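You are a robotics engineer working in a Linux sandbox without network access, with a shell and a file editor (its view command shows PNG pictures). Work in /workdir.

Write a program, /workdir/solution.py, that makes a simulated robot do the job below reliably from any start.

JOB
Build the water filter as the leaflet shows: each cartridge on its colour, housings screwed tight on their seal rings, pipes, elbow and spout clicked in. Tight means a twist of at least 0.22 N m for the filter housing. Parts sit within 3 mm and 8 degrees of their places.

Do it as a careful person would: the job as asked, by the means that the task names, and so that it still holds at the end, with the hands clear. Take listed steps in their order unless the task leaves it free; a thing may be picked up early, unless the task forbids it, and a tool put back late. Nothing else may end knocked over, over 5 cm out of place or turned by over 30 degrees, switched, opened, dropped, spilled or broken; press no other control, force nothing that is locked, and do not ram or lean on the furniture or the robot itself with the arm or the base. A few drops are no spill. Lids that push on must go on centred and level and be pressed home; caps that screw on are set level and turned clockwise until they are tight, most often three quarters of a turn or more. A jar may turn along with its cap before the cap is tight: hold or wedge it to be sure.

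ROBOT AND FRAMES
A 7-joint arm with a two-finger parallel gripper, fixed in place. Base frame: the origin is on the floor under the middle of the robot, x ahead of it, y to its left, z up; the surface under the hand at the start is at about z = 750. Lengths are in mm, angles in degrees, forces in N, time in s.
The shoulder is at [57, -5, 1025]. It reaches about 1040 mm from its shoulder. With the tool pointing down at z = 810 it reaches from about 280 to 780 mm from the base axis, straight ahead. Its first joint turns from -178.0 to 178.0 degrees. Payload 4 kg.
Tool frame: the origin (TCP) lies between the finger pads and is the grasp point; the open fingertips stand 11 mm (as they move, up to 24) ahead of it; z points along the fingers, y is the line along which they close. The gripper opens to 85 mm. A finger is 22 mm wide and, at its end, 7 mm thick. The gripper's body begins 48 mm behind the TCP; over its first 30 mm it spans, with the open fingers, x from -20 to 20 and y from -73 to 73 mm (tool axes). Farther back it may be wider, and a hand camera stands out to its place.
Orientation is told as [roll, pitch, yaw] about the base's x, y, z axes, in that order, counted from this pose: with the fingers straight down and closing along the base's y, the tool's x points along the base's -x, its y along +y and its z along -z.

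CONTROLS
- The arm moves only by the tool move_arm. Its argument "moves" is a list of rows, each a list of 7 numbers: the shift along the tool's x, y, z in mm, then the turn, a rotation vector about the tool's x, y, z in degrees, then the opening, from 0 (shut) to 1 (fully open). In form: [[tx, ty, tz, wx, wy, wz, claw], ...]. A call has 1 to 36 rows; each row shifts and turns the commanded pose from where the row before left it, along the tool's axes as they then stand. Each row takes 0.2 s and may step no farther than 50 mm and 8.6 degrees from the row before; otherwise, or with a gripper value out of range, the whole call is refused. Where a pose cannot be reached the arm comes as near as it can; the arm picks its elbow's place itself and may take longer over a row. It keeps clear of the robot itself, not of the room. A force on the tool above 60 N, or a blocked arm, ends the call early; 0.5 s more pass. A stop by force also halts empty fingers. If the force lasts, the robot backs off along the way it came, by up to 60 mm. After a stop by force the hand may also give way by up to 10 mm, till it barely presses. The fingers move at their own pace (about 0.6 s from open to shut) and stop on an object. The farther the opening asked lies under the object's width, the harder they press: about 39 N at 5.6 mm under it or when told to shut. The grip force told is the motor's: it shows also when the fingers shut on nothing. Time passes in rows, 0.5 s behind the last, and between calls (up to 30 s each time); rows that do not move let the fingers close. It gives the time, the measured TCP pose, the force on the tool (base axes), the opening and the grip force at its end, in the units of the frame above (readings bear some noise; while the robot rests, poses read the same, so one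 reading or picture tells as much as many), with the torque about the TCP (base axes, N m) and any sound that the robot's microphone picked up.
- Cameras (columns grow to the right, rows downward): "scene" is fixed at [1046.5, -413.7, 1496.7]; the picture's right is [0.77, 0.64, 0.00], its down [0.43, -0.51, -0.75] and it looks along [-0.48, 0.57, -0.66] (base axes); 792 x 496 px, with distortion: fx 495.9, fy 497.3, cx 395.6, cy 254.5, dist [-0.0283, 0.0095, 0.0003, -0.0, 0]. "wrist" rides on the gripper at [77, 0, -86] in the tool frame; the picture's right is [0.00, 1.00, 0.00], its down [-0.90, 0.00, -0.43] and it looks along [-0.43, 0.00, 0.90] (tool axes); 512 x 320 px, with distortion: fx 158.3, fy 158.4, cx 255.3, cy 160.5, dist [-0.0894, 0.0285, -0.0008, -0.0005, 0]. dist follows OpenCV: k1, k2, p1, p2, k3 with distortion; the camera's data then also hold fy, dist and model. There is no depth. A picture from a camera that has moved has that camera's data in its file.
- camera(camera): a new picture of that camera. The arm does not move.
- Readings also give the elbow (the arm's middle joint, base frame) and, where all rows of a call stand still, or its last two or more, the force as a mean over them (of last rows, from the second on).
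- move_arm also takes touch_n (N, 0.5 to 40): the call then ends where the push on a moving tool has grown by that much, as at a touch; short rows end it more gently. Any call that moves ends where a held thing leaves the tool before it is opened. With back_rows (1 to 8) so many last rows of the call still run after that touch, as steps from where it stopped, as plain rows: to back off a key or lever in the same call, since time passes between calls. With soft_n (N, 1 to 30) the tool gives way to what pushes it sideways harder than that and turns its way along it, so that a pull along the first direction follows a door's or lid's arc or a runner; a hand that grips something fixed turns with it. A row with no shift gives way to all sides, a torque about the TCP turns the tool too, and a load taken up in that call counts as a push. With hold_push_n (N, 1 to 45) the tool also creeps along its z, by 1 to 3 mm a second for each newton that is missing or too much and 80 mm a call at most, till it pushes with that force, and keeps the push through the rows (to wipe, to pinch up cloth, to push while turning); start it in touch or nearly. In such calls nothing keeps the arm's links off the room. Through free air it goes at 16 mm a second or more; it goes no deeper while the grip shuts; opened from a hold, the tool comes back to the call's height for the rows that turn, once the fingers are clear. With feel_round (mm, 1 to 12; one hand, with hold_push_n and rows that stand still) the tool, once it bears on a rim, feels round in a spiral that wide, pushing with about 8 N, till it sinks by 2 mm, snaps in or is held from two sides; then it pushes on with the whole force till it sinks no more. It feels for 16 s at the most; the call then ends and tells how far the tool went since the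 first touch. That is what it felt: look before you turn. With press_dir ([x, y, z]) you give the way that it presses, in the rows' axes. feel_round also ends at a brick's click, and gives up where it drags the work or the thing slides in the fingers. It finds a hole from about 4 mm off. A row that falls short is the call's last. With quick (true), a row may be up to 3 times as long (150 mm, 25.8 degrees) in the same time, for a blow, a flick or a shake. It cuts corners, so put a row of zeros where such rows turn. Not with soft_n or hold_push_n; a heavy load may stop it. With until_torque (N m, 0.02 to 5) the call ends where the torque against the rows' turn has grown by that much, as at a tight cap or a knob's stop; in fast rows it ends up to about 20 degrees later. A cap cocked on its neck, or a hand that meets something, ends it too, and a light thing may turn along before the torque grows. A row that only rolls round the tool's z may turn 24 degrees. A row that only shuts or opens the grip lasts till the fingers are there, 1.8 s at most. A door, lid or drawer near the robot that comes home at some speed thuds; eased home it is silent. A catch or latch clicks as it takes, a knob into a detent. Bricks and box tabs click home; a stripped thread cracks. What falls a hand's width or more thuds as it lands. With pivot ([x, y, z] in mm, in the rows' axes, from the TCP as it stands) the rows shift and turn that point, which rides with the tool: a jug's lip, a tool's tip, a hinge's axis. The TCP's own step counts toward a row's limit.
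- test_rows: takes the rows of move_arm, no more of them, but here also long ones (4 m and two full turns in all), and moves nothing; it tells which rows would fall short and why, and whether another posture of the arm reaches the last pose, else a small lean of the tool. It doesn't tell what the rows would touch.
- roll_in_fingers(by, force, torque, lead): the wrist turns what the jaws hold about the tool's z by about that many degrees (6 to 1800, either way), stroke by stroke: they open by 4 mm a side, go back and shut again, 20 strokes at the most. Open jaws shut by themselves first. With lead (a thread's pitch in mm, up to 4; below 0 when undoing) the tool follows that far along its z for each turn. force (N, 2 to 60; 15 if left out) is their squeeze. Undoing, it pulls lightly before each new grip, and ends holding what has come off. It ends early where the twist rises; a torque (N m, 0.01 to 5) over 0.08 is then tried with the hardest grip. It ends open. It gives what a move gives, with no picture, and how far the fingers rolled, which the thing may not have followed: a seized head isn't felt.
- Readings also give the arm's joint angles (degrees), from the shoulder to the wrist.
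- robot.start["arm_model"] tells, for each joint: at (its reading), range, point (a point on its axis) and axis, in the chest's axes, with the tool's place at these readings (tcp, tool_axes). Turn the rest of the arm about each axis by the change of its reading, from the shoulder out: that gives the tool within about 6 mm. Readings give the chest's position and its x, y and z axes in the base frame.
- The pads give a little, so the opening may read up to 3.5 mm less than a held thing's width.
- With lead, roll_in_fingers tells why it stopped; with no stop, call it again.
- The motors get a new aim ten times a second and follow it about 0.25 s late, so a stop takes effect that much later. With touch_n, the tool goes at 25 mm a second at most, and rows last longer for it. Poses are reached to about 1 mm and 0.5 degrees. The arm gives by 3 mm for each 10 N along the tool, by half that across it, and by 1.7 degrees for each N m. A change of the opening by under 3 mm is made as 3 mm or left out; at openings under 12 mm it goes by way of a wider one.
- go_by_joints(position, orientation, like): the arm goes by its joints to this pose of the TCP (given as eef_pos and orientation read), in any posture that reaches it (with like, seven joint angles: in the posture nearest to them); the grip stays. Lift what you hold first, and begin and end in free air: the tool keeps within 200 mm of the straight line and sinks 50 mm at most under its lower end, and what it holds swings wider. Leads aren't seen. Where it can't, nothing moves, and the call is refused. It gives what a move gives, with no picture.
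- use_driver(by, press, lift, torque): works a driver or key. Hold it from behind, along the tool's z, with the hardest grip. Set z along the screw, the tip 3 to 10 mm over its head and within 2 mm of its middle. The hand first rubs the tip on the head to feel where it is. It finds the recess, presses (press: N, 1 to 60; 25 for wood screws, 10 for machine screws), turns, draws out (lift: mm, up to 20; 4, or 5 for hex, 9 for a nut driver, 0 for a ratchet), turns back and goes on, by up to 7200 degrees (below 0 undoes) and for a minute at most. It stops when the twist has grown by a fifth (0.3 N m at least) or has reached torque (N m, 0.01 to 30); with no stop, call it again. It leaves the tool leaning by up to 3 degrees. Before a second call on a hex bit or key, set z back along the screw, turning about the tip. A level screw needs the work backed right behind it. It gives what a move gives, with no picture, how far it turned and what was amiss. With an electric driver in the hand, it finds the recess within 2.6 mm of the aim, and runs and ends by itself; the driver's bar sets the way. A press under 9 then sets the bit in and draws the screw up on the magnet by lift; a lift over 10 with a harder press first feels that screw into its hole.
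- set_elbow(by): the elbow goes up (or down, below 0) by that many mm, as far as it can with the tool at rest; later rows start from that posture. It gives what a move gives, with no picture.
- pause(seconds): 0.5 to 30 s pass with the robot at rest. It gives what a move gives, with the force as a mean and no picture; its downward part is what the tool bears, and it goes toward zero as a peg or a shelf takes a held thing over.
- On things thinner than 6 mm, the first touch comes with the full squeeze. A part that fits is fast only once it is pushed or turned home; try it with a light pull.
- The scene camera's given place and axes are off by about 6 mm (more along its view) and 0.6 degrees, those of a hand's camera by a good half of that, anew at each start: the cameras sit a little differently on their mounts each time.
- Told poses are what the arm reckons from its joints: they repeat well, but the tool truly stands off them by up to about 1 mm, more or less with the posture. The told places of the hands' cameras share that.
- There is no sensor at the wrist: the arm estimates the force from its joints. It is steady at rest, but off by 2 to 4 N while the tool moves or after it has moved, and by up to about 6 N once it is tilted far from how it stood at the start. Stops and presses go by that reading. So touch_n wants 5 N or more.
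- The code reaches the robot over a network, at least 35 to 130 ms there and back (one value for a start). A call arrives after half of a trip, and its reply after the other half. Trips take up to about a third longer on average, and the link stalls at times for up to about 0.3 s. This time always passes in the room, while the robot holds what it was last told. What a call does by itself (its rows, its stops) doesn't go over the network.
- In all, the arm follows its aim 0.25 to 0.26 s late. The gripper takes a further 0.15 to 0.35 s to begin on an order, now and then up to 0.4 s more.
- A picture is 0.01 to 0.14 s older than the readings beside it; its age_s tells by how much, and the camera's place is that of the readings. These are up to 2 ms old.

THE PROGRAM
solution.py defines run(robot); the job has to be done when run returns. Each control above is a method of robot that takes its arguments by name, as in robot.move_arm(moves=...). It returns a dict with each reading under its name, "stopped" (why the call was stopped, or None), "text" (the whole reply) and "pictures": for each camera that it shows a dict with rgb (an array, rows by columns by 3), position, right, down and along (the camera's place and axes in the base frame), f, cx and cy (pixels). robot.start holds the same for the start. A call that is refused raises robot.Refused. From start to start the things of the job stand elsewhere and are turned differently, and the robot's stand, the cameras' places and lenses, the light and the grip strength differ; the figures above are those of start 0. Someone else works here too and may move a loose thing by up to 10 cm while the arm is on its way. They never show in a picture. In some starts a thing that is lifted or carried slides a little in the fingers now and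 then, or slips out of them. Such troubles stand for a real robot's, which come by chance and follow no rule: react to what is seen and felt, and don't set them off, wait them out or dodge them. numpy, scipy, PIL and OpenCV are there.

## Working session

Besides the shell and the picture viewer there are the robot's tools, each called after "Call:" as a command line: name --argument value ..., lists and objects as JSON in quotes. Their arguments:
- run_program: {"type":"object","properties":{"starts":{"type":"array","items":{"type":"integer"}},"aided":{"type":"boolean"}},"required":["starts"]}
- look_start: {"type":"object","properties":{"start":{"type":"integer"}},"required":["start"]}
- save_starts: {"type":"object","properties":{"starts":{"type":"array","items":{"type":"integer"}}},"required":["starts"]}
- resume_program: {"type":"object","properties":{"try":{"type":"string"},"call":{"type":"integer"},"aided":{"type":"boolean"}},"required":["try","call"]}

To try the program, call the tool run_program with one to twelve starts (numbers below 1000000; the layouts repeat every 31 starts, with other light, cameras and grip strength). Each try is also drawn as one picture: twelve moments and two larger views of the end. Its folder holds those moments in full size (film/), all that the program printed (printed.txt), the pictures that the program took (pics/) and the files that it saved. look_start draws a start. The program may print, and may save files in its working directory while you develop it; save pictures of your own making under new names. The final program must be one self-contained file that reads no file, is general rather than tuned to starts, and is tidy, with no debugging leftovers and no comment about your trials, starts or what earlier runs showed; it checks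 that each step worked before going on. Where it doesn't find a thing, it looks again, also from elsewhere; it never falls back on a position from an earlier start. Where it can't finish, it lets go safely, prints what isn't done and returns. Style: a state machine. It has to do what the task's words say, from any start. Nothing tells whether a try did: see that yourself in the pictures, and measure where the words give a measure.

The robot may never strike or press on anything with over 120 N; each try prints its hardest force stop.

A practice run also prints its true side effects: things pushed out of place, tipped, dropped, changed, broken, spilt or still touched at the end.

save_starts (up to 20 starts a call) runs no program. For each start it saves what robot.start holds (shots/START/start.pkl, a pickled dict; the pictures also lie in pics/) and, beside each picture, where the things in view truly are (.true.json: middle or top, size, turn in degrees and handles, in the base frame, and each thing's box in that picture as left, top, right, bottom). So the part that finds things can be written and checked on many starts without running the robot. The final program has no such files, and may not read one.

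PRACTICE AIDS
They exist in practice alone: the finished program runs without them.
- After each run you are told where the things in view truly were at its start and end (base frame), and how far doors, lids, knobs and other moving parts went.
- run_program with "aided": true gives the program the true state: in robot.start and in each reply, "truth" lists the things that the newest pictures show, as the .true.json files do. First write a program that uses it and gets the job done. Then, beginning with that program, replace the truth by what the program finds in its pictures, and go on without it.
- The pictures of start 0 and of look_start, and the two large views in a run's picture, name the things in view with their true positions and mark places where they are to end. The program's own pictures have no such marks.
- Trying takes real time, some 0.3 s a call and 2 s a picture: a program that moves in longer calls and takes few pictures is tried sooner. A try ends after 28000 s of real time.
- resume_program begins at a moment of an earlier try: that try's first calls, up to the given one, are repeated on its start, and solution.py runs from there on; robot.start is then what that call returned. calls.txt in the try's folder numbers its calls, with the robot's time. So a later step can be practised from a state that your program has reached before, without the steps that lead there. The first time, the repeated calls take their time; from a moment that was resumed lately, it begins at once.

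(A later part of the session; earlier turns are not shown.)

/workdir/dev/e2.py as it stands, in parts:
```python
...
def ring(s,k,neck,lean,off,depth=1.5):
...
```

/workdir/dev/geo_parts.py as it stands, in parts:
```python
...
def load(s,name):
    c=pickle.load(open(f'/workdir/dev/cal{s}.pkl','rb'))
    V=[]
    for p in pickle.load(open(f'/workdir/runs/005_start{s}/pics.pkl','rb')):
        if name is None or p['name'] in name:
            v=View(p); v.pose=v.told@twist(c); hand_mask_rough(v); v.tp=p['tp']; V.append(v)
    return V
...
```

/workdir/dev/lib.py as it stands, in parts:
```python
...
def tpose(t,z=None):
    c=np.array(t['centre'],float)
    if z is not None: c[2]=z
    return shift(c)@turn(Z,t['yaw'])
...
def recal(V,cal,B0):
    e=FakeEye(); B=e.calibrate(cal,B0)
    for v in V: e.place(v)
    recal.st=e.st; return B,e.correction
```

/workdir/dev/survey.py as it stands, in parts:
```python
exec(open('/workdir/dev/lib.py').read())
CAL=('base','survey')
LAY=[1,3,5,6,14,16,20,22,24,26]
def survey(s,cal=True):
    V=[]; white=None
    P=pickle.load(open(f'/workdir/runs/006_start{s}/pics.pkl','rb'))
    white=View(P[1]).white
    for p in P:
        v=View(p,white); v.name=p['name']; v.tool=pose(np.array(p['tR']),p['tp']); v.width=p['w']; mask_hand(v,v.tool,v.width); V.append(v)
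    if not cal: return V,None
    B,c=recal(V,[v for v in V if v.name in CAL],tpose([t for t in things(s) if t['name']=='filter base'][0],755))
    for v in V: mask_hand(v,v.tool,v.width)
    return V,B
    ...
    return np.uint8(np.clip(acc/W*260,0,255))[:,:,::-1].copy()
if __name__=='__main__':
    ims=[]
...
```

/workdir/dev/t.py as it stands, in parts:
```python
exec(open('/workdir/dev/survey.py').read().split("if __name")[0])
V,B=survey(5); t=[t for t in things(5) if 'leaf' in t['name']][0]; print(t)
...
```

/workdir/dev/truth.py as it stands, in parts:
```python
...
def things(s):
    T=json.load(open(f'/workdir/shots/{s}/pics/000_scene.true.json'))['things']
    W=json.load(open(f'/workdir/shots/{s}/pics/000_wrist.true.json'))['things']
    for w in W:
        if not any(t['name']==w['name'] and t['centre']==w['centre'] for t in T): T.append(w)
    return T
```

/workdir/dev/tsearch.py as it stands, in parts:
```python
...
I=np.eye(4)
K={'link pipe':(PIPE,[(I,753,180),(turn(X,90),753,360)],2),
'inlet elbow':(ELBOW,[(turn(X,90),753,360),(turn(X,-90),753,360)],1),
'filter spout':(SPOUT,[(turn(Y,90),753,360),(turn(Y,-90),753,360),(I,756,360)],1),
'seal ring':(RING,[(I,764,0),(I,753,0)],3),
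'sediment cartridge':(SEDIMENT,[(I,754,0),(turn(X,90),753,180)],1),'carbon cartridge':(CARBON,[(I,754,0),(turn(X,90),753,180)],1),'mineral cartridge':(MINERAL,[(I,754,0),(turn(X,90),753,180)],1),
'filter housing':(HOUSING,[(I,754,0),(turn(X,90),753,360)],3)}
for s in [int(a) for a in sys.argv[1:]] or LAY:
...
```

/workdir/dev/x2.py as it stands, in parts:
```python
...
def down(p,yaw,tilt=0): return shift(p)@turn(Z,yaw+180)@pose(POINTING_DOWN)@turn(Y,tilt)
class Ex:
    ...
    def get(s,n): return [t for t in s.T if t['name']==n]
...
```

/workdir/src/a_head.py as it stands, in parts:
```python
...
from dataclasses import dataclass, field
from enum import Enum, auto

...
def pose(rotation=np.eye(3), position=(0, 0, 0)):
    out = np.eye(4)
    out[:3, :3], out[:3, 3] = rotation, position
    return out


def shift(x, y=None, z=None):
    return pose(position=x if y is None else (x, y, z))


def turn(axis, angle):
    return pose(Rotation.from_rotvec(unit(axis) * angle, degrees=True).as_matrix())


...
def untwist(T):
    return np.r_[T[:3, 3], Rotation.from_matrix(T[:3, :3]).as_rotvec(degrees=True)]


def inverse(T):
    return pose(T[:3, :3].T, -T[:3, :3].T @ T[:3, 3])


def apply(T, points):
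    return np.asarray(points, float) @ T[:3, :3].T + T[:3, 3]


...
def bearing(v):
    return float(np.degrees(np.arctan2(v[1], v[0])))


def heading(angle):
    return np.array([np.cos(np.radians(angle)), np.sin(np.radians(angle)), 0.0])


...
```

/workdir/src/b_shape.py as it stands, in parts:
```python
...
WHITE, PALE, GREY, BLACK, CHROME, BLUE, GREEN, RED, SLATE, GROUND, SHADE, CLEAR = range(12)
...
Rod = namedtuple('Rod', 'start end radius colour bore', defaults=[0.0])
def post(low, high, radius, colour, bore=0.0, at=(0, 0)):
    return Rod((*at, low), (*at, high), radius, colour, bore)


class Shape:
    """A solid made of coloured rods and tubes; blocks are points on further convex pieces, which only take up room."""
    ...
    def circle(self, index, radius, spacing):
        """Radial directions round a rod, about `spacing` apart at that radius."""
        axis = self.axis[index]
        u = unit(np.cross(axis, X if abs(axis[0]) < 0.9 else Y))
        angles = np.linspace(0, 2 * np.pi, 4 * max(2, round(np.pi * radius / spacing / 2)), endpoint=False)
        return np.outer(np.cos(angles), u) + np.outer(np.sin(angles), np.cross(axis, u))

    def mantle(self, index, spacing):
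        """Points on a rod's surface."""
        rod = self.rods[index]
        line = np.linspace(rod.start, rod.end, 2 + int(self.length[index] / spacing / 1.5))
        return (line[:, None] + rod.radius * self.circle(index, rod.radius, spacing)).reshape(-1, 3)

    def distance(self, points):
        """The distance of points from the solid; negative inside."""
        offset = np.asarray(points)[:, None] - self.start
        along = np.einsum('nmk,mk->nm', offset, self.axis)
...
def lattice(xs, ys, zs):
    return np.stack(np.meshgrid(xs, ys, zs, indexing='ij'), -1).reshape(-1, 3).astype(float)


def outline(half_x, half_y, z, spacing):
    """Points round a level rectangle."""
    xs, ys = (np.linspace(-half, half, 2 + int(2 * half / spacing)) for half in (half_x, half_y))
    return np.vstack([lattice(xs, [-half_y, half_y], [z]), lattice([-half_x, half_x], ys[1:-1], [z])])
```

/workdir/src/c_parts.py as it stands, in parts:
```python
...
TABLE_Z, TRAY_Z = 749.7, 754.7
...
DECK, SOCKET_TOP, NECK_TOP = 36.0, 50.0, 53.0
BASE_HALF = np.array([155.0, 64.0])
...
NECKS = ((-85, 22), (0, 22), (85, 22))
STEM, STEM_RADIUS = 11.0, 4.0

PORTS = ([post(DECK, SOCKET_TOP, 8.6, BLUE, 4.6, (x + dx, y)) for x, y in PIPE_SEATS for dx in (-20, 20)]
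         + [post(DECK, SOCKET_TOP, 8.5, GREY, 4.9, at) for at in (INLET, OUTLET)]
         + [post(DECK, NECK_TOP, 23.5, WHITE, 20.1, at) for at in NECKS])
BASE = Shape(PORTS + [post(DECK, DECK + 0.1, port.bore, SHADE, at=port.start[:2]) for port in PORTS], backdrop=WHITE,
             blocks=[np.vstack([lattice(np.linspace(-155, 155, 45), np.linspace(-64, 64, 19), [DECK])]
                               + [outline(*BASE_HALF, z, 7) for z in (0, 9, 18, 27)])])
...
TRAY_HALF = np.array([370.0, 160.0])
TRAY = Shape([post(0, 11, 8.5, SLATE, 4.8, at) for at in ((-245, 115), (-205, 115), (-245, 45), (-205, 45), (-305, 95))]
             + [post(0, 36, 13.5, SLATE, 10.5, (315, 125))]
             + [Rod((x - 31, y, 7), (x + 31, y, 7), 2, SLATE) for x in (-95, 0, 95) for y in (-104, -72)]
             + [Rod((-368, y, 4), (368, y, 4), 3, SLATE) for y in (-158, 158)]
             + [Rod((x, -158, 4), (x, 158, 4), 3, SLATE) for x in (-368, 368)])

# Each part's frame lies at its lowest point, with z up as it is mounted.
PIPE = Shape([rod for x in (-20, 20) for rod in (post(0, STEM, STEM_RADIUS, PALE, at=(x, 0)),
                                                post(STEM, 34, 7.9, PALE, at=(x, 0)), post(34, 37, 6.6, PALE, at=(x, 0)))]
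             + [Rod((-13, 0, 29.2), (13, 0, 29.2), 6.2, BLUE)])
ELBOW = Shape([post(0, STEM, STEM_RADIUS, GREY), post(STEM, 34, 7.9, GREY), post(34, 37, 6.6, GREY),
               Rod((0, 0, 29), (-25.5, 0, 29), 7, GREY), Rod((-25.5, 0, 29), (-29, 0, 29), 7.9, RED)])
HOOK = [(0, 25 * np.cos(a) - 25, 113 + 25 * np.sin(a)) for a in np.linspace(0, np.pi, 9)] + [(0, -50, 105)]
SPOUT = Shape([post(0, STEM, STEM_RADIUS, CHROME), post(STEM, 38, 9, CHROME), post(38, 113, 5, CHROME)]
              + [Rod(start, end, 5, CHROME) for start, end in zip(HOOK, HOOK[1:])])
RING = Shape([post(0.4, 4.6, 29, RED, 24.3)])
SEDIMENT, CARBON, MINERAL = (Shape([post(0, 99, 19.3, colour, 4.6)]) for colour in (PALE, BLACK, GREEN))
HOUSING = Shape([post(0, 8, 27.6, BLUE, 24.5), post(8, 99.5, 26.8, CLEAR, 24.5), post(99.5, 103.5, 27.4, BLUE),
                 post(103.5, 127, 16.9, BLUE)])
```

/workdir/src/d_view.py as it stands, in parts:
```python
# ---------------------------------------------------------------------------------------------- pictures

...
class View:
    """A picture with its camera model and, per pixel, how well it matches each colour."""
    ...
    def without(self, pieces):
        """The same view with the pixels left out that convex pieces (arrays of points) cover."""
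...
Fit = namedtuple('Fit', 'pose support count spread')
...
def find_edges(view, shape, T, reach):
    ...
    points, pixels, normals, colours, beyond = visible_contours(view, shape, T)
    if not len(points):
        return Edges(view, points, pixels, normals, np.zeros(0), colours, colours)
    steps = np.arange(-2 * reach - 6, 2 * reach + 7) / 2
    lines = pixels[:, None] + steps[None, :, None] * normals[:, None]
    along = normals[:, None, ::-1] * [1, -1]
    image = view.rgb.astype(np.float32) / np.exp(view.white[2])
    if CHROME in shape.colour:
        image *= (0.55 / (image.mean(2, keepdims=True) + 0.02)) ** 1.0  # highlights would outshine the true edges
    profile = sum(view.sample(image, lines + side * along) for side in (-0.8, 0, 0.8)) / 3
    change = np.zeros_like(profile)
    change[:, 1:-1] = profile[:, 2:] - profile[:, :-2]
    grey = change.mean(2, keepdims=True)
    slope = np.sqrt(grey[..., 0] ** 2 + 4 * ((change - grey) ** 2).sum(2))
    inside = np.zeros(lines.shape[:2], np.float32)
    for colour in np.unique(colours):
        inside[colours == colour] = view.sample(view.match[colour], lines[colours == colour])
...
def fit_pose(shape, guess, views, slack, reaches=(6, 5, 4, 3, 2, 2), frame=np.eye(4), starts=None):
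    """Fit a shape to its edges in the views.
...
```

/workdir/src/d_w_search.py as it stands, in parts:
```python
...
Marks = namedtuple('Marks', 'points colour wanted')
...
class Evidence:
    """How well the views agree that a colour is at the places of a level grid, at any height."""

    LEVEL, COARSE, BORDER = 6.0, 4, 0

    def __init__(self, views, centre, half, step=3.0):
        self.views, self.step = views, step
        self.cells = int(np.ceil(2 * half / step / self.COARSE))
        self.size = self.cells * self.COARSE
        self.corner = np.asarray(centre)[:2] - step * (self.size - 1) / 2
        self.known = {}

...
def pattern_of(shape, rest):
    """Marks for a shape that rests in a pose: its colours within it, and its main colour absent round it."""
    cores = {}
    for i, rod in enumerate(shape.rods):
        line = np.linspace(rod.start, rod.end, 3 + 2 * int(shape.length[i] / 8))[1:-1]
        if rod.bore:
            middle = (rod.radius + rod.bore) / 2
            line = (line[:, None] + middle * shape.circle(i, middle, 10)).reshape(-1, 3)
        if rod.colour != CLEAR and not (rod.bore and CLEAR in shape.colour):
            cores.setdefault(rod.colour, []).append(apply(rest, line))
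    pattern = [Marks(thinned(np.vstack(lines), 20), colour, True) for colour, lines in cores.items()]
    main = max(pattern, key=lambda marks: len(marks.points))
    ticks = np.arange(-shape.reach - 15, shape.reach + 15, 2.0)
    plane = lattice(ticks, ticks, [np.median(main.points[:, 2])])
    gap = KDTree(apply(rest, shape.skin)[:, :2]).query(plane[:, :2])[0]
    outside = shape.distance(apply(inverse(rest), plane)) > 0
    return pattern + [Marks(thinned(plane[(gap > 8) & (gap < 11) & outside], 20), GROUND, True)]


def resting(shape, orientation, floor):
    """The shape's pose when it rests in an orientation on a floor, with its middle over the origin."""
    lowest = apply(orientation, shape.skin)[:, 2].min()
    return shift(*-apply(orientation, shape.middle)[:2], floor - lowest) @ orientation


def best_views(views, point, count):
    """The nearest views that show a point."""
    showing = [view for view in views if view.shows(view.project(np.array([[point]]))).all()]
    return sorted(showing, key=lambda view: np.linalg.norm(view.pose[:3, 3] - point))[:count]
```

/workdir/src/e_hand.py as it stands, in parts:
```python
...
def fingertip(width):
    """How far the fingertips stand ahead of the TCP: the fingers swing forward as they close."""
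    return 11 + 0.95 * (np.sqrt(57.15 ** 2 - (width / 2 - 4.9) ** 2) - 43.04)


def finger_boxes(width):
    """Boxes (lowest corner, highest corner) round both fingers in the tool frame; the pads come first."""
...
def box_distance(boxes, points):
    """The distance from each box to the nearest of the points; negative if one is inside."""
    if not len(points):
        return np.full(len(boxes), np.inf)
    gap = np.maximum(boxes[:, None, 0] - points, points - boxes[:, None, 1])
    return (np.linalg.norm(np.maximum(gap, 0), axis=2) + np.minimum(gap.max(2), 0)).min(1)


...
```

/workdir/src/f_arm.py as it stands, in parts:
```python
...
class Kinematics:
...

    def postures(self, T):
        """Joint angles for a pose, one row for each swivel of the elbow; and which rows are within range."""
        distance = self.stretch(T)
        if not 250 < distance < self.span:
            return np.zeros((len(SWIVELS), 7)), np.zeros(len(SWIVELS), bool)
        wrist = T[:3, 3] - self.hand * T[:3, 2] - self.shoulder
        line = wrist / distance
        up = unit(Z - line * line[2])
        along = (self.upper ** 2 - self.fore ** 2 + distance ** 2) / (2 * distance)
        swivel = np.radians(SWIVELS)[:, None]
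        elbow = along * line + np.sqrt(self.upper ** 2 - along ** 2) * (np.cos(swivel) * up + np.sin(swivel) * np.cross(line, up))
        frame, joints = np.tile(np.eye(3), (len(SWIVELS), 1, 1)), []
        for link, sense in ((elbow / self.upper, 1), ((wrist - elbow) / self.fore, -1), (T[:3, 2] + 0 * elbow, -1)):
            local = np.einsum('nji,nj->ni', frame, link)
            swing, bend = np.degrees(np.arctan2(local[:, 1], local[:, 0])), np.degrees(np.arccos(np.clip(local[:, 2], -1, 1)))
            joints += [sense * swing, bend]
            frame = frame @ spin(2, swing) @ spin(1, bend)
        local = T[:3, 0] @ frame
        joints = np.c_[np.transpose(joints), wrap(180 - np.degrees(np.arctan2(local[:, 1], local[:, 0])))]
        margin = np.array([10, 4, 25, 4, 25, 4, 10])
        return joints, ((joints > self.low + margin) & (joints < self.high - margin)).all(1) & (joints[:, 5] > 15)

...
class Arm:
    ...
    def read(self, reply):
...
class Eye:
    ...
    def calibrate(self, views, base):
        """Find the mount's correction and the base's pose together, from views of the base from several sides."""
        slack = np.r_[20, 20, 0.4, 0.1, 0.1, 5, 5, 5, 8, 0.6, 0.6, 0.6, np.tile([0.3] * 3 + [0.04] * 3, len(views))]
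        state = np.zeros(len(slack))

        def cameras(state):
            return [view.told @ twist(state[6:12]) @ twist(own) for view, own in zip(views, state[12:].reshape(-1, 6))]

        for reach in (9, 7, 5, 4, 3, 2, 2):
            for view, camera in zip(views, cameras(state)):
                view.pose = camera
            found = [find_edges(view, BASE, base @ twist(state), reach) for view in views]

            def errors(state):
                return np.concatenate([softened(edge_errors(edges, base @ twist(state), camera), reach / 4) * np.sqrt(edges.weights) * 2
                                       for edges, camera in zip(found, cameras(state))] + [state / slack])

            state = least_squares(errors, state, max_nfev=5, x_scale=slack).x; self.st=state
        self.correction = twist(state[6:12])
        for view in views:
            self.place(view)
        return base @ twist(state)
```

View /workdir/dev/z.png

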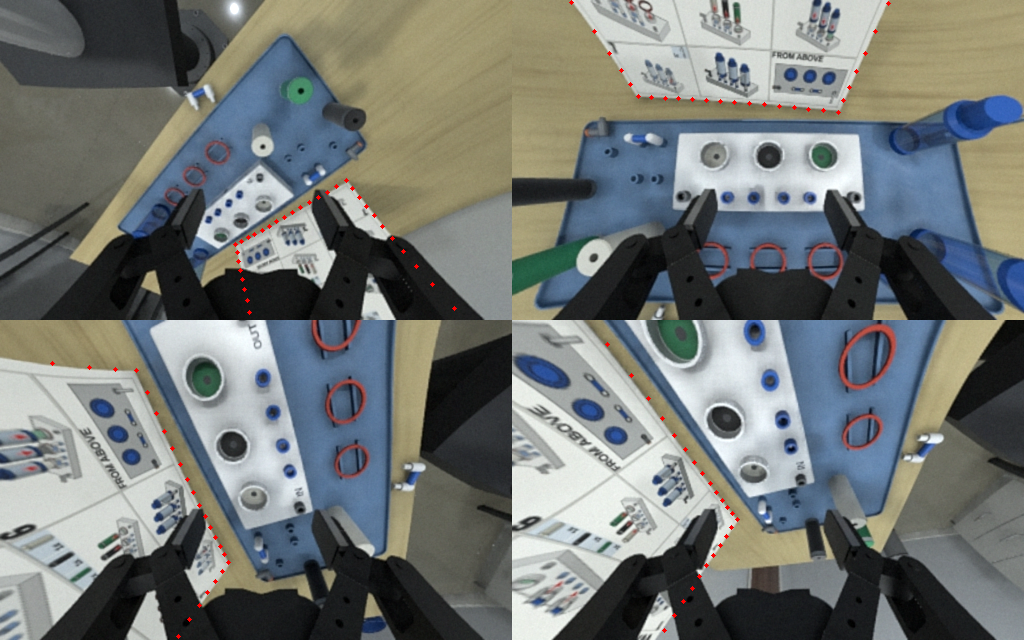

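```bash
cd /workdir; python3 - <<'E'
import re
p='src/c_parts.py'; s=open(p).read()
i=s.index("# Each part's frame")
s=s[:i]+'''# The leaflet's frame lies on the table under the middle of its lower edge; it leans back toward +y.
LEAFLET_HALF, LEAFLET_LENGTH, LEAFLET_LEAN = 210.0, 297.0, turn(X, -27)
LEAFLET = apply(LEAFLET_LEAN, lattice(np.linspace(-LEAFLET_HALF, LEAFLET_HALF, 43), [0], np.linspace(0, LEAFLET_LENGTH, 31)))
LEAFLET_STAND = lattice(np.linspace(-150, 150, 16), np.linspace(20, 190, 10), [3])

'''+s[i:]
s=s.replace('''HOOK = [(0, 25 * np.cos(a) - 25, 113 + 25 * np.sin(a)) for a in np.linspace(0, np.pi, 9)] + [(0, -50, 105)]
SPOUT = Shape([post(0, STEM, STEM_RADIUS, CHROME), post(STEM, 38, 9, CHROME), post(38, 113, 5, CHROME)]
              + [Rod(start, end, 5, CHROME) for start, end in zip(HOOK, HOOK[1:])])''','''HOOK = [(0, 25 * np.cos(a) - 25, 113.5 + 25 * np.sin(a)) for a in np.linspace(0, np.pi, 9)] + [(0, -50, 107.5)]
SPOUT = Shape([post(0, 12, STEM_RADIUS, CHROME), post(12, 39, 8.6, CHROME), post(39, 113.5, 4.6, CHROME)]
              + [Rod(start, end, 4.6, CHROME) for start, end in zip(HOOK, HOOK[1:])])''')
s=s.replace("STEM, STEM_RADIUS = 11.0, 4.0","STEM, STEM_RADIUS = 11.0, 4.2")
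open(p,'w').write(s)
p='src/b_shape.py'; s=open(p).read()
s=s.replace('''        """Points on a rod's surface."""
        rod = self.rods[index]
        line = np.linspace(rod.start, rod.end, 2 + int(self.length[index] / spacing / 1.5))
        return (line[:, None] + rod.radius * self.circle(index, rod.radius, spacing)).reshape(-1, 3)
''','''        """Points on a rod's surface."""
        rod = self.rods[index]
        line = np.linspace(rod.start, rod.end, 2 + int(self.length[index] / spacing / 1.5))
        points = [line[:, None] + rod.radius * self.circle(index, rod.radius, spacing)]
        for radius in np.arange(rod.radius - spacing, rod.bore - 1, -spacing):
            points.append(line[[0, -1], None] + radius * self.circle(index, radius, spacing))
        return np.vstack([ring.reshape(-1, 3) for ring in points])
''')
open(p,'w').write(s)
p='src/f_arm.py'; s=open(p).read()
s=s.replace("; self.st=state","")
s=s.replace("margin = np.array([10, 4, 25, 4, 25, 4, 10])","margin = np.array([10, 4, 25, 4, 25, 4, 15])")
s=s.replace('''    def postures(self, T):''','''    def within_reach(self, T):
        """The pose, drawn in level toward the robot as far as the arm's length demands."""
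        wrist = T[:3, 3] - self.hand * T[:3, 2] - self.shoulder
        allowed = np.sqrt(max((self.span - 5) ** 2 - wrist[2] ** 2, 0))
        return shift(-max(0.0, np.hypot(*wrist[:2]) - allowed) * heading(bearing(wrist))) @ T

    def postures(self, T):''')
open(p,'w').write(s)
p='dev/lib.py'; s=open(p).read(); s=s.replace("recal.st=e.st; ",""); open(p,'w').write(s)
p='src/d_view.py'; s=open(p).read(); s=s.replace("image *= (0.55 / (image.mean(2, keepdims=True) + 0.02)) ** 1.0","image *= 0.55 / (image.mean(2, keepdims=True) + 0.02)"); open(p,'w').write(s)
p='src/d_w_search.py'; s=open(p).read()
s=s.replace("LEVEL, COARSE, BORDER = 6.0, 4, 0","LEVEL, COARSE = 6.0, 4")
s=s.replace('''        if rod.bore:
            middle = (rod.radius + rod.bore) / 2
''','''        if rod.radius > 12:
            middle = (rod.radius + rod.bore) / 2 if rod.bore else 0.7 * rod.radius
''')
open(p,'w').write(s)
E
cat > src/g_kinds.py <<'E'
# ---------------------------------------------------------------------------------------------- kinds of parts

Grasp = namedtuple('Grasp', 'pose width opening cost')  # pose: the tool in the part's frame
Rest = namedtuple('Rest', 'orientation period')         # period: the yaw after which it looks the same


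def pinches(closing, width, lows, tilts, depths=(11,), at=(0, 0), play=10.0, cost=0.0):
    """Grasps on an upright line of a part, closing along the bearing `closing`.

    The pads touch the line from a height in `lows` upward and pass it by one of `depths`; the tool leans by one of
    `tilts` from straight down.
    """
    across, side = heading(closing), heading(closing + 90)
    grasps = {}
    for low, tilt, depth, roll in product(lows, tilts, depths, (1, -1)):
        sine, cosine = np.sin(np.radians(abs(tilt))), np.cos(np.radians(tilt))
        ahead = min(depth - 11 * cosine, 12 * sine)
        entry = max(-ahead * sine / max(cosine, 1e-3), (ahead * cosine - 11) / max(sine, 1e-3))
        toward = side if tilt >= 0 else -side
        approach = sine * toward - cosine * Z
        tip = np.array([*at, low - entry]) + ahead * toward
        tool = pose(np.array([np.cross(roll * across, approach), roll * across, approach]).T, tip - fingertip(width) * approach)
        grasps[low, tilt, round(ahead), roll] = Grasp(tool, width, width + play, cost + 0.25 * max(0, 9 - depth))
    return list(grasps.values())


@dataclass(eq=False)
class Kind:
    name: str
    shape: Shape
    count: int
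    twins: list   # turns that leave the part looking the same
    rests: list
    grasps: list

    def __post_init__(self):
        self.grasps = [grasp for grasp in self.grasps
                       if box_distance(finger_boxes(grasp.opening), apply(inverse(grasp.pose), self.shape.skin)).min() > 1.5]


def turns(count):
    return [turn(Z, 360 * k / count) for k in range(count)]


UPRIGHT = np.eye(4)
LEANS = np.arange(0, 91, 15)
BOTH_WAYS = np.arange(-90, 91, 15)
DEPTHS = (4.5, 6.5, 11)

PIPES = Kind('pipe', PIPE, 2, turns(2), [Rest(UPRIGHT, 180), Rest(turn(X, 90), 360)],
             pinches(0, 56, (19,), LEANS, DEPTHS)
             + pinches(90, 15.8, (19,), (-30, -15, 0, 15, 30), at=(20, 0), cost=4))
ELBOWS = Kind('elbow', ELBOW, 1, turns(1), [Rest(turn(X, 90), 360), Rest(turn(X, -90), 360), Rest(UPRIGHT, 360)],
              pinches(90, 15.8, (19,), (-45, -30, -15, 0, 15, 30, 45))
              + pinches(0, 36.9, (20,), BOTH_WAYS, DEPTHS, at=(-10.5, 0), cost=0.3))
SPOUTS = Kind('spout', SPOUT, 1, turns(1), [Rest(turn(Y, 90), 360), Rest(turn(Y, -90), 360), Rest(UPRIGHT, 360)],
              pinches(90, 10, (60, 80), BOTH_WAYS, DEPTHS, play=14)
              + pinches(90, 18, (20,), BOTH_WAYS, DEPTHS, cost=0.5)
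              + pinches(0, 10, (80, 100), BOTH_WAYS, play=14))
RINGS = Kind('seal ring', RING, 3, turns(24), [Rest(UPRIGHT, 1)],
             pinches(0, 6.8, (1.5,), (0,), at=(26.65, 0), play=14)
             + pinches(0, 6.8, (3.0,), (15,), at=(26.65, 0), play=14, cost=2)
             + pinches(0, 6.8, (3.0,), (-15,), at=(26.65, 0), play=14, cost=2))
CARTRIDGES = [Kind(name, shape, 1, turns(24), [Rest(UPRIGHT, 1), Rest(turn(X, 90), 180)],
                   pinches(0, 38.6, (75,), LEANS, play=14) + pinches(0, 38.6, (45,), (75, 90), play=14))
              for name, shape in (('sediment cartridge', SEDIMENT), ('carbon cartridge', CARBON), ('mineral cartridge', MINERAL))]
HOUSINGS = Kind('housing', HOUSING, 3, turns(24), [Rest(UPRIGHT, 1), Rest(turn(X, 90), 360)],
                pinches(0, 33.8, (109,), (0, 10, 20), play=14) + pinches(0, 33.8, (112,), (30, 38, 45, 52, 60), play=14)
                + pinches(0, 53.6, (60,), (75, 90), play=14, cost=1))
KINDS = [HOUSINGS, *CARTRIDGES, RINGS, PIPES, ELBOWS, SPOUTS]


E
cat > src/h_scene.py <<'E'
# ---------------------------------------------------------------------------------------------- the scene

SURE, LIKELY = 0.62, 0.48  # shares of a part's edges that must be found in the pictures


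@dataclass(eq=False)
class Thing:
    kind: Kind
    pose: np.ndarray
    mounted: bool = False

    @property
    def middle(self):
        return apply(self.pose, self.kind.shape.middle)

    @property
    def skin(self):
        return apply(self.pose, self.kind.shape.skin)

    @property
    def pieces(self):
        return [apply(self.pose, piece) for piece in self.kind.shape.pieces]


def base_pattern():
    ports = np.array([(*port.start[:2], TRAY_Z + SOCKET_TOP - 4) for port in PORTS if port.colour == BLUE])
    return [Marks(outline(*BASE_HALF - 9, TRAY_Z + DECK, 35), WHITE, True),
            Marks(outline(*BASE_HALF + 12, TRAY_Z + DECK, 35), WHITE, False),
            Marks(ports, WHITE, False), Marks(ports * [1, -1.25, 1], WHITE, True)]


def tray_pattern():
    return [Marks(outline(*TRAY_HALF - inset, TRAY_Z, 45), SLATE, inset > 0) for inset in (-12, -5, 9)]


def leaflet_pattern():
    def border(inset):
        xs, zs = np.linspace(-1, 1, 15) * (LEAFLET_HALF - inset), np.linspace(30, 150, 6)
        points = np.vstack([lattice(xs, [0], [inset]), lattice(xs[[0, -1]], [0], zs)])
        return apply(shift(0, 0, TABLE_Z) @ LEAFLET_LEAN, points)

    return [Marks(border(8), WHITE, True), Marks(border(-8), WHITE, False)]


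class Scene:
    """Where everything is, as far as it has been seen."""

    def __init__(self):
        self.base = self.tray = self.leaflet = None
        self.things = []

    def loose(self, kind):
        return [thing for thing in self.things if thing.kind is kind and not thing.mounted]

    def missing(self, kind):
        return kind.count - sum(thing.kind is kind for thing in self.things)

    def fixtures(self):
        """Convex pieces of everything but the parts and the tray."""
        pieces = [] if self.base is None else [apply(self.base, piece) for piece in BASE.pieces]
        if self.leaflet is not None:
            pieces += [apply(self.leaflet, LEAFLET), apply(self.leaflet, LEAFLET_STAND)]
        return pieces

    def obstacles(self, *without):
        pieces = self.fixtures() + [thing.skin for thing in self.things if thing not in without]
        return np.vstack(pieces + ([] if self.tray is None else [apply(self.tray, TRAY.skin)]) + [np.zeros((0, 3))])

    def floor(self, points):
        """The height of the tray or the table under points."""
        if self.tray is None:
            return np.full(np.shape(points)[:-1], TRAY_Z)
        inside = (np.abs(apply(inverse(self.tray), points)[..., :2]) < TRAY_HALF + 3).all(-1)
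        return np.where(inside, TRAY_Z, TABLE_Z)

    def unhidden(self, views, point, *without):
        """The views less the pixels of other parts that stand in front of a point."""
        def in_front(thing, view):
            eye = view.pose[:3, 3]
            return np.linalg.norm(thing.skin - eye, axis=1).min() < np.linalg.norm(point - eye)

        others = [thing for thing in self.things if thing not in without]
        return [view.without([piece for thing in others if in_front(thing, view) for piece in thing.pieces]) for view in views]

    def locate_base(self, views, centre, half):
        """Search for the base; returns how well it fits."""
        guesses = Evidence(views, centre, half, 5.0).search(base_pattern(), range(0, 360, 5), 2, apart=60)
        poses = [shift(0, 0, TRAY_Z) @ guess.pose @ flip for guess in guesses for flip in turns(2)]
        fits = [fit_pose(BASE, guess, views, [12, 12, 0.5, 0.1, 0.1, 4]) for guess in poses]
        return max(fits, key=lambda fit: fit.support)

    def locate_surroundings(self, views):
        evidence = Evidence(views, self.base[:3, 3], 560, 4.0)
        rough = evidence.search(tray_pattern(), range(0, 180, 3))[0].pose
        guess = Evidence(views, rough[:3, 3], 440, 2.0).search(tray_pattern(), bearing(rough[:3, 0]) + np.arange(-2, 2.1, 0.5))[0]
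        self.tray = shift(0, 0, TRAY_Z) @ guess.pose
        if self.tray[:2, 1] @ self.tray[:2, 3] < 0:
            self.tray = self.tray @ turn(Z, 180)
        clear = [view.without([apply(self.base, BASE.skin)]) for view in views]
        guess = Evidence(clear, self.tray[:3, 3], 680, 4.0).search(leaflet_pattern(), bearing(self.tray[:3, 0]) + np.arange(-40, 41, 2))[0]
        self.leaflet = shift(0, 0, TABLE_Z) @ guess.pose if guess.score > 0.25 else None

    def refit(self, thing, views, slack=(3, 3, 2, 6, 6, 6), reaches=(6, 5, 4, 3, 2, 2)):
        views = self.unhidden(best_views(views, thing.middle, 4), thing.middle, thing)
        if not views:
            return Fit(thing.pose, 0.0, 0, slack)
        return fit_pose(thing.kind.shape, thing.pose, views, slack, reaches)

    def plausible(self, thing):
        """A part neither floats nor passes through another."""
        skin = thing.skin
        height = (skin[:, 2] - self.floor(skin)).min()
        others = np.vstack([apply(self.base, BASE.skin)] + [other.skin for other in self.things if other is not thing])
        others = others[np.linalg.norm(others - thing.middle, axis=1) < thing.kind.shape.reach + 10]
        gap = thing.kind.shape.distance(apply(inverse(thing.pose), others)).min() if len(others) else np.inf
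        return height > -6 and gap > -4 and (height < 14 or gap < 5)

    def search(self, kind, views, centre, half, floor=TRAY_Z - 1):
        """Look for the missing parts of a kind, and add those that fit well."""
        known = [piece for thing in self.things for piece in thing.pieces]
        known += [piece for piece in self.fixtures() if floor < piece[:, 2].max() - 30]
        evidence = Evidence([view.without(known) for view in views], centre, half)
        found = []
        for rest in kind.rests:
            placed = resting(kind.shape, rest.orientation, floor + (8 if kind is RINGS else 0))
            yaws = np.arange(0, rest.period, 10 if kind.shape.reach > 60 else 15)
            for guess in evidence.search(pattern_of(kind.shape, placed), yaws, self.missing(kind) + 2):
                if guess.score > 0.08:
                    fit = self.refit(Thing(kind, guess.pose @ placed), views, (4, 4, 4, 10, 10, 8))
                    found.append((fit.support, Thing(kind, fit.pose)))
        for support, thing in sorted(found, key=lambda entry: -entry[0]):
            twice = any(np.linalg.norm(thing.middle - other.middle) < 8 for other in self.loose(kind))
            if support > LIKELY and self.missing(kind) and not twice and self.plausible(thing):
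                self.things.append(thing)


E
sed -i 's/^from enum import Enum, auto/from enum import Enum, auto\nfrom itertools import permutations, product/' src/a_head.py
cat > dev/t1.py <<'E'
exec(open('/workdir/dev/survey.py').read().split("if __name")[0])
NM={'pipe':'link pipe','elbow':'inlet elbow','spout':'filter spout','housing':'filter housing'}
print([(k.name,len(k.grasps)) for k in KINDS])
for s in [int(a) for a in sys.argv[1:]] or LAY:
    U,_=survey(s,False); sc=Scene(); t0=time.time(); T=things(s); B0=tpose([t for t in T if t['name']=='filter base'][0],755)
    sv=View(pickle.load(open(f'shots/{s}/start.pkl','rb'))['pictures']['scene'])
    f=sc.locate_base([sv],(500,150),600); g=sc.locate_base([U[1]],f.pose[:3,3],300)
    o='L%d scene %.2f %s high %.2f %s t%.0f'%(s,f.support,untwist(inverse(B0)@f.pose)[[0,1,5]].round(),g.support,untwist(inverse(B0)@g.pose)[[0,1,5]].round(),time.time()-t0)
    V,B=survey(s); V=V[1:]; sc.base=B; t0=time.time(); sc.locate_surroundings(V)
    o+=' tray %s'%untwist(inverse(B)@sc.tray)[[0,1,5]].round(1)+' leaf %s'%(None if sc.leaflet is None else untwist(inverse(sc.tray)@sc.leaflet@shift(0,96,0))[[0,1,5]].round())+' t%.0f\n  '%(time.time()-t0); t0=time.time()
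    for k in KINDS:
        sc.search(k,V,sc.tray[:3,3],520); C=np.array([t['centre'] for t in T if t['name']==NM.get(k.name,k.name)])
        o+=k.name[:3]+''.join(' %.0f/%d'%(np.linalg.norm(C-t.middle,axis=1).min(),100*sc.refit(t,V).support) for t in sc.loose(k))+' MISSING'*sc.missing(k)+'; '
    print(o,'t%.0f'%(time.time()-t0),flush=True)
    pickle.dump(dict(base=sc.base,tray=sc.tray,leaflet=sc.leaflet,things=[(KINDS.index(t.kind),t.pose) for t in sc.things]),open(f'dev/scene{s}.pkl','wb'))
E
(python3 dev/t1.py 1 3 5 6 14 > /tmp/a.txt 2>&1 &  python3 dev/t1.py 16 20 22 24 26 > /tmp/b.txt 2>&1; wait); cat /tmp/a.txt /tmp/b.txt
```

```text
[('housing', 20), ('sediment cartridge', 18), ('carbon cartridge', 18), ('mineral cartridge', 18), ('seal ring', 6), ('pipe', 52), ('elbow', 92), ('spout', 236)]
L1 scene 0.92 [-6. -5. -0.] high 0.53 [ 1. -0. -0.] t1 tray [  70.6   77.8 -179.3] leaf [-28. 332.   8.] t1
  hou 2/96 1/86 1/80; sed 1/91; car 1/81; min 3/77; sea 1/100 1/99 2/98; pip 2/92 1/86; elb 2/80; spo 5/55;  t14
L3 scene 0.91 [ 6.  4. -0.] high 0.22 [-4.  0. -1.] t1 tray [  0.5 -59.4   0.1] leaf [ 86. 290.  -2.] t1
  hou 1/84 1/88 1/80; sed 0/99; car 1/82; min 1/85; sea 0/99 1/98 1/97; pip 2/90 2/84; elb 2/76; spo 4/76;  t14
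L5 scene 0.87 [ 3. -4. -0.] high 0.53 [ 2. -1. -0.] t1 tray [  1.4 -59.4  -0. ] leaf [-58. 294.  -4.] t1
  hou 1/89 1/84 1/79; sed 1/99; car 2/79; min 1/84; sea 1/99 1/97 1/96; pip 2/93 1/71; elb 3/74; spo 0/61;  t14
L6 scene 0.92 [ 1. -7. -0.] high 0.43 [-6. -2.  0.] t1 tray [ -1.5 -59.4   0.4] leaf [ 42. 319.   0.] t1
  hou 2/92 1/88 2/87; sed 2/91; car 3/81; min 3/85; sea 2/99 2/97 2/97; pip 3/91 3/91; elb 3/75; spo 4/70;  t13
L14 scene 0.83 [ 3.  9. -0.] high 0.40 [-5.  1.  0.] t1 tray [  1.4 -59.4  -0. ] leaf [ 21. 316.  -4.] t1
  hou 1/93 1/86 1/83; sed 0/96; car 1/78; min 1/87; sea 1/99 1/98 1/97; pip 1/96 2/82; elb 1/90; spo 2/69;  t14
[('housing', 20), ('sediment cartridge', 18), ('carbon cartridge', 18), ('mineral cartridge', 18), ('seal ring', 6), ('pipe', 52), ('elbow', 92), ('spout', 236)]
L16 scene 0.82 [-15.  20.   0.] high 0.34 [-1. -0.  0.] t1 tray [ -2.8 -58.    0.1] leaf [ 25. 294.   0.] t1
  hou 1/92 1/87 1/82; sed 1/94; car 1/82; min 2/76; sea 1/99 1/99 1/97; pip 1/93 0/81; elb 1/83; spo 6/70;  t14
L20 scene 0.89 [-6.  5.  0.] high 0.47 [-3. -1.  0.] t1 tray [  1.5 -59.4   0.1] leaf [-43. 302.  -8.] t1
  hou 1/91 1/87 0/78; sed 1/93; car 1/84; min 1/85; sea 1/99 1/98 1/96; pip 1/89 1/85; elb 2/82; spo 4/78;  t14
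L22 scene 0.87 [13. -5. -0.] high 0.28 [-1.  2. -0.] t1 tray [ -1.4 -59.4  -0.4] leaf [-52. 293.  -2.] t1
  hou 2/86 2/88 1/83; sed 1/97; car 2/84; min 1/79; sea 1/100 2/99 1/98; pip 1/94 1/89; elb 1/65; spo 1/62;  t14
L24 scene 0.81 [-4. 22. -0.] high 0.46 [-2. -1.  0.] t1 tray [ -1.2 -59.4   0.2] leaf [-39. 315. -12.] t1
  hou 1/88 1/80 1/80; sed 1/92; car 1/82; min 1/80; sea 1/100 2/100 1/97; pip 2/95 1/87; elb 2/76; spo 1/73;  t13
L26 scene 0.87 [-5. 15. -1.] high 0.41 [1. 1. 0.] t1 tray [  1.5 -59.4   0.1] leaf [ 28. 322.   2.] t1
  hou 1/85 1/85 2/78; sed 0/91; car 1/83; min 1/84; sea 1/98 1/99 2/97; pip 1/92 2/92; elb 2/77; spo 2/71;  t14
```

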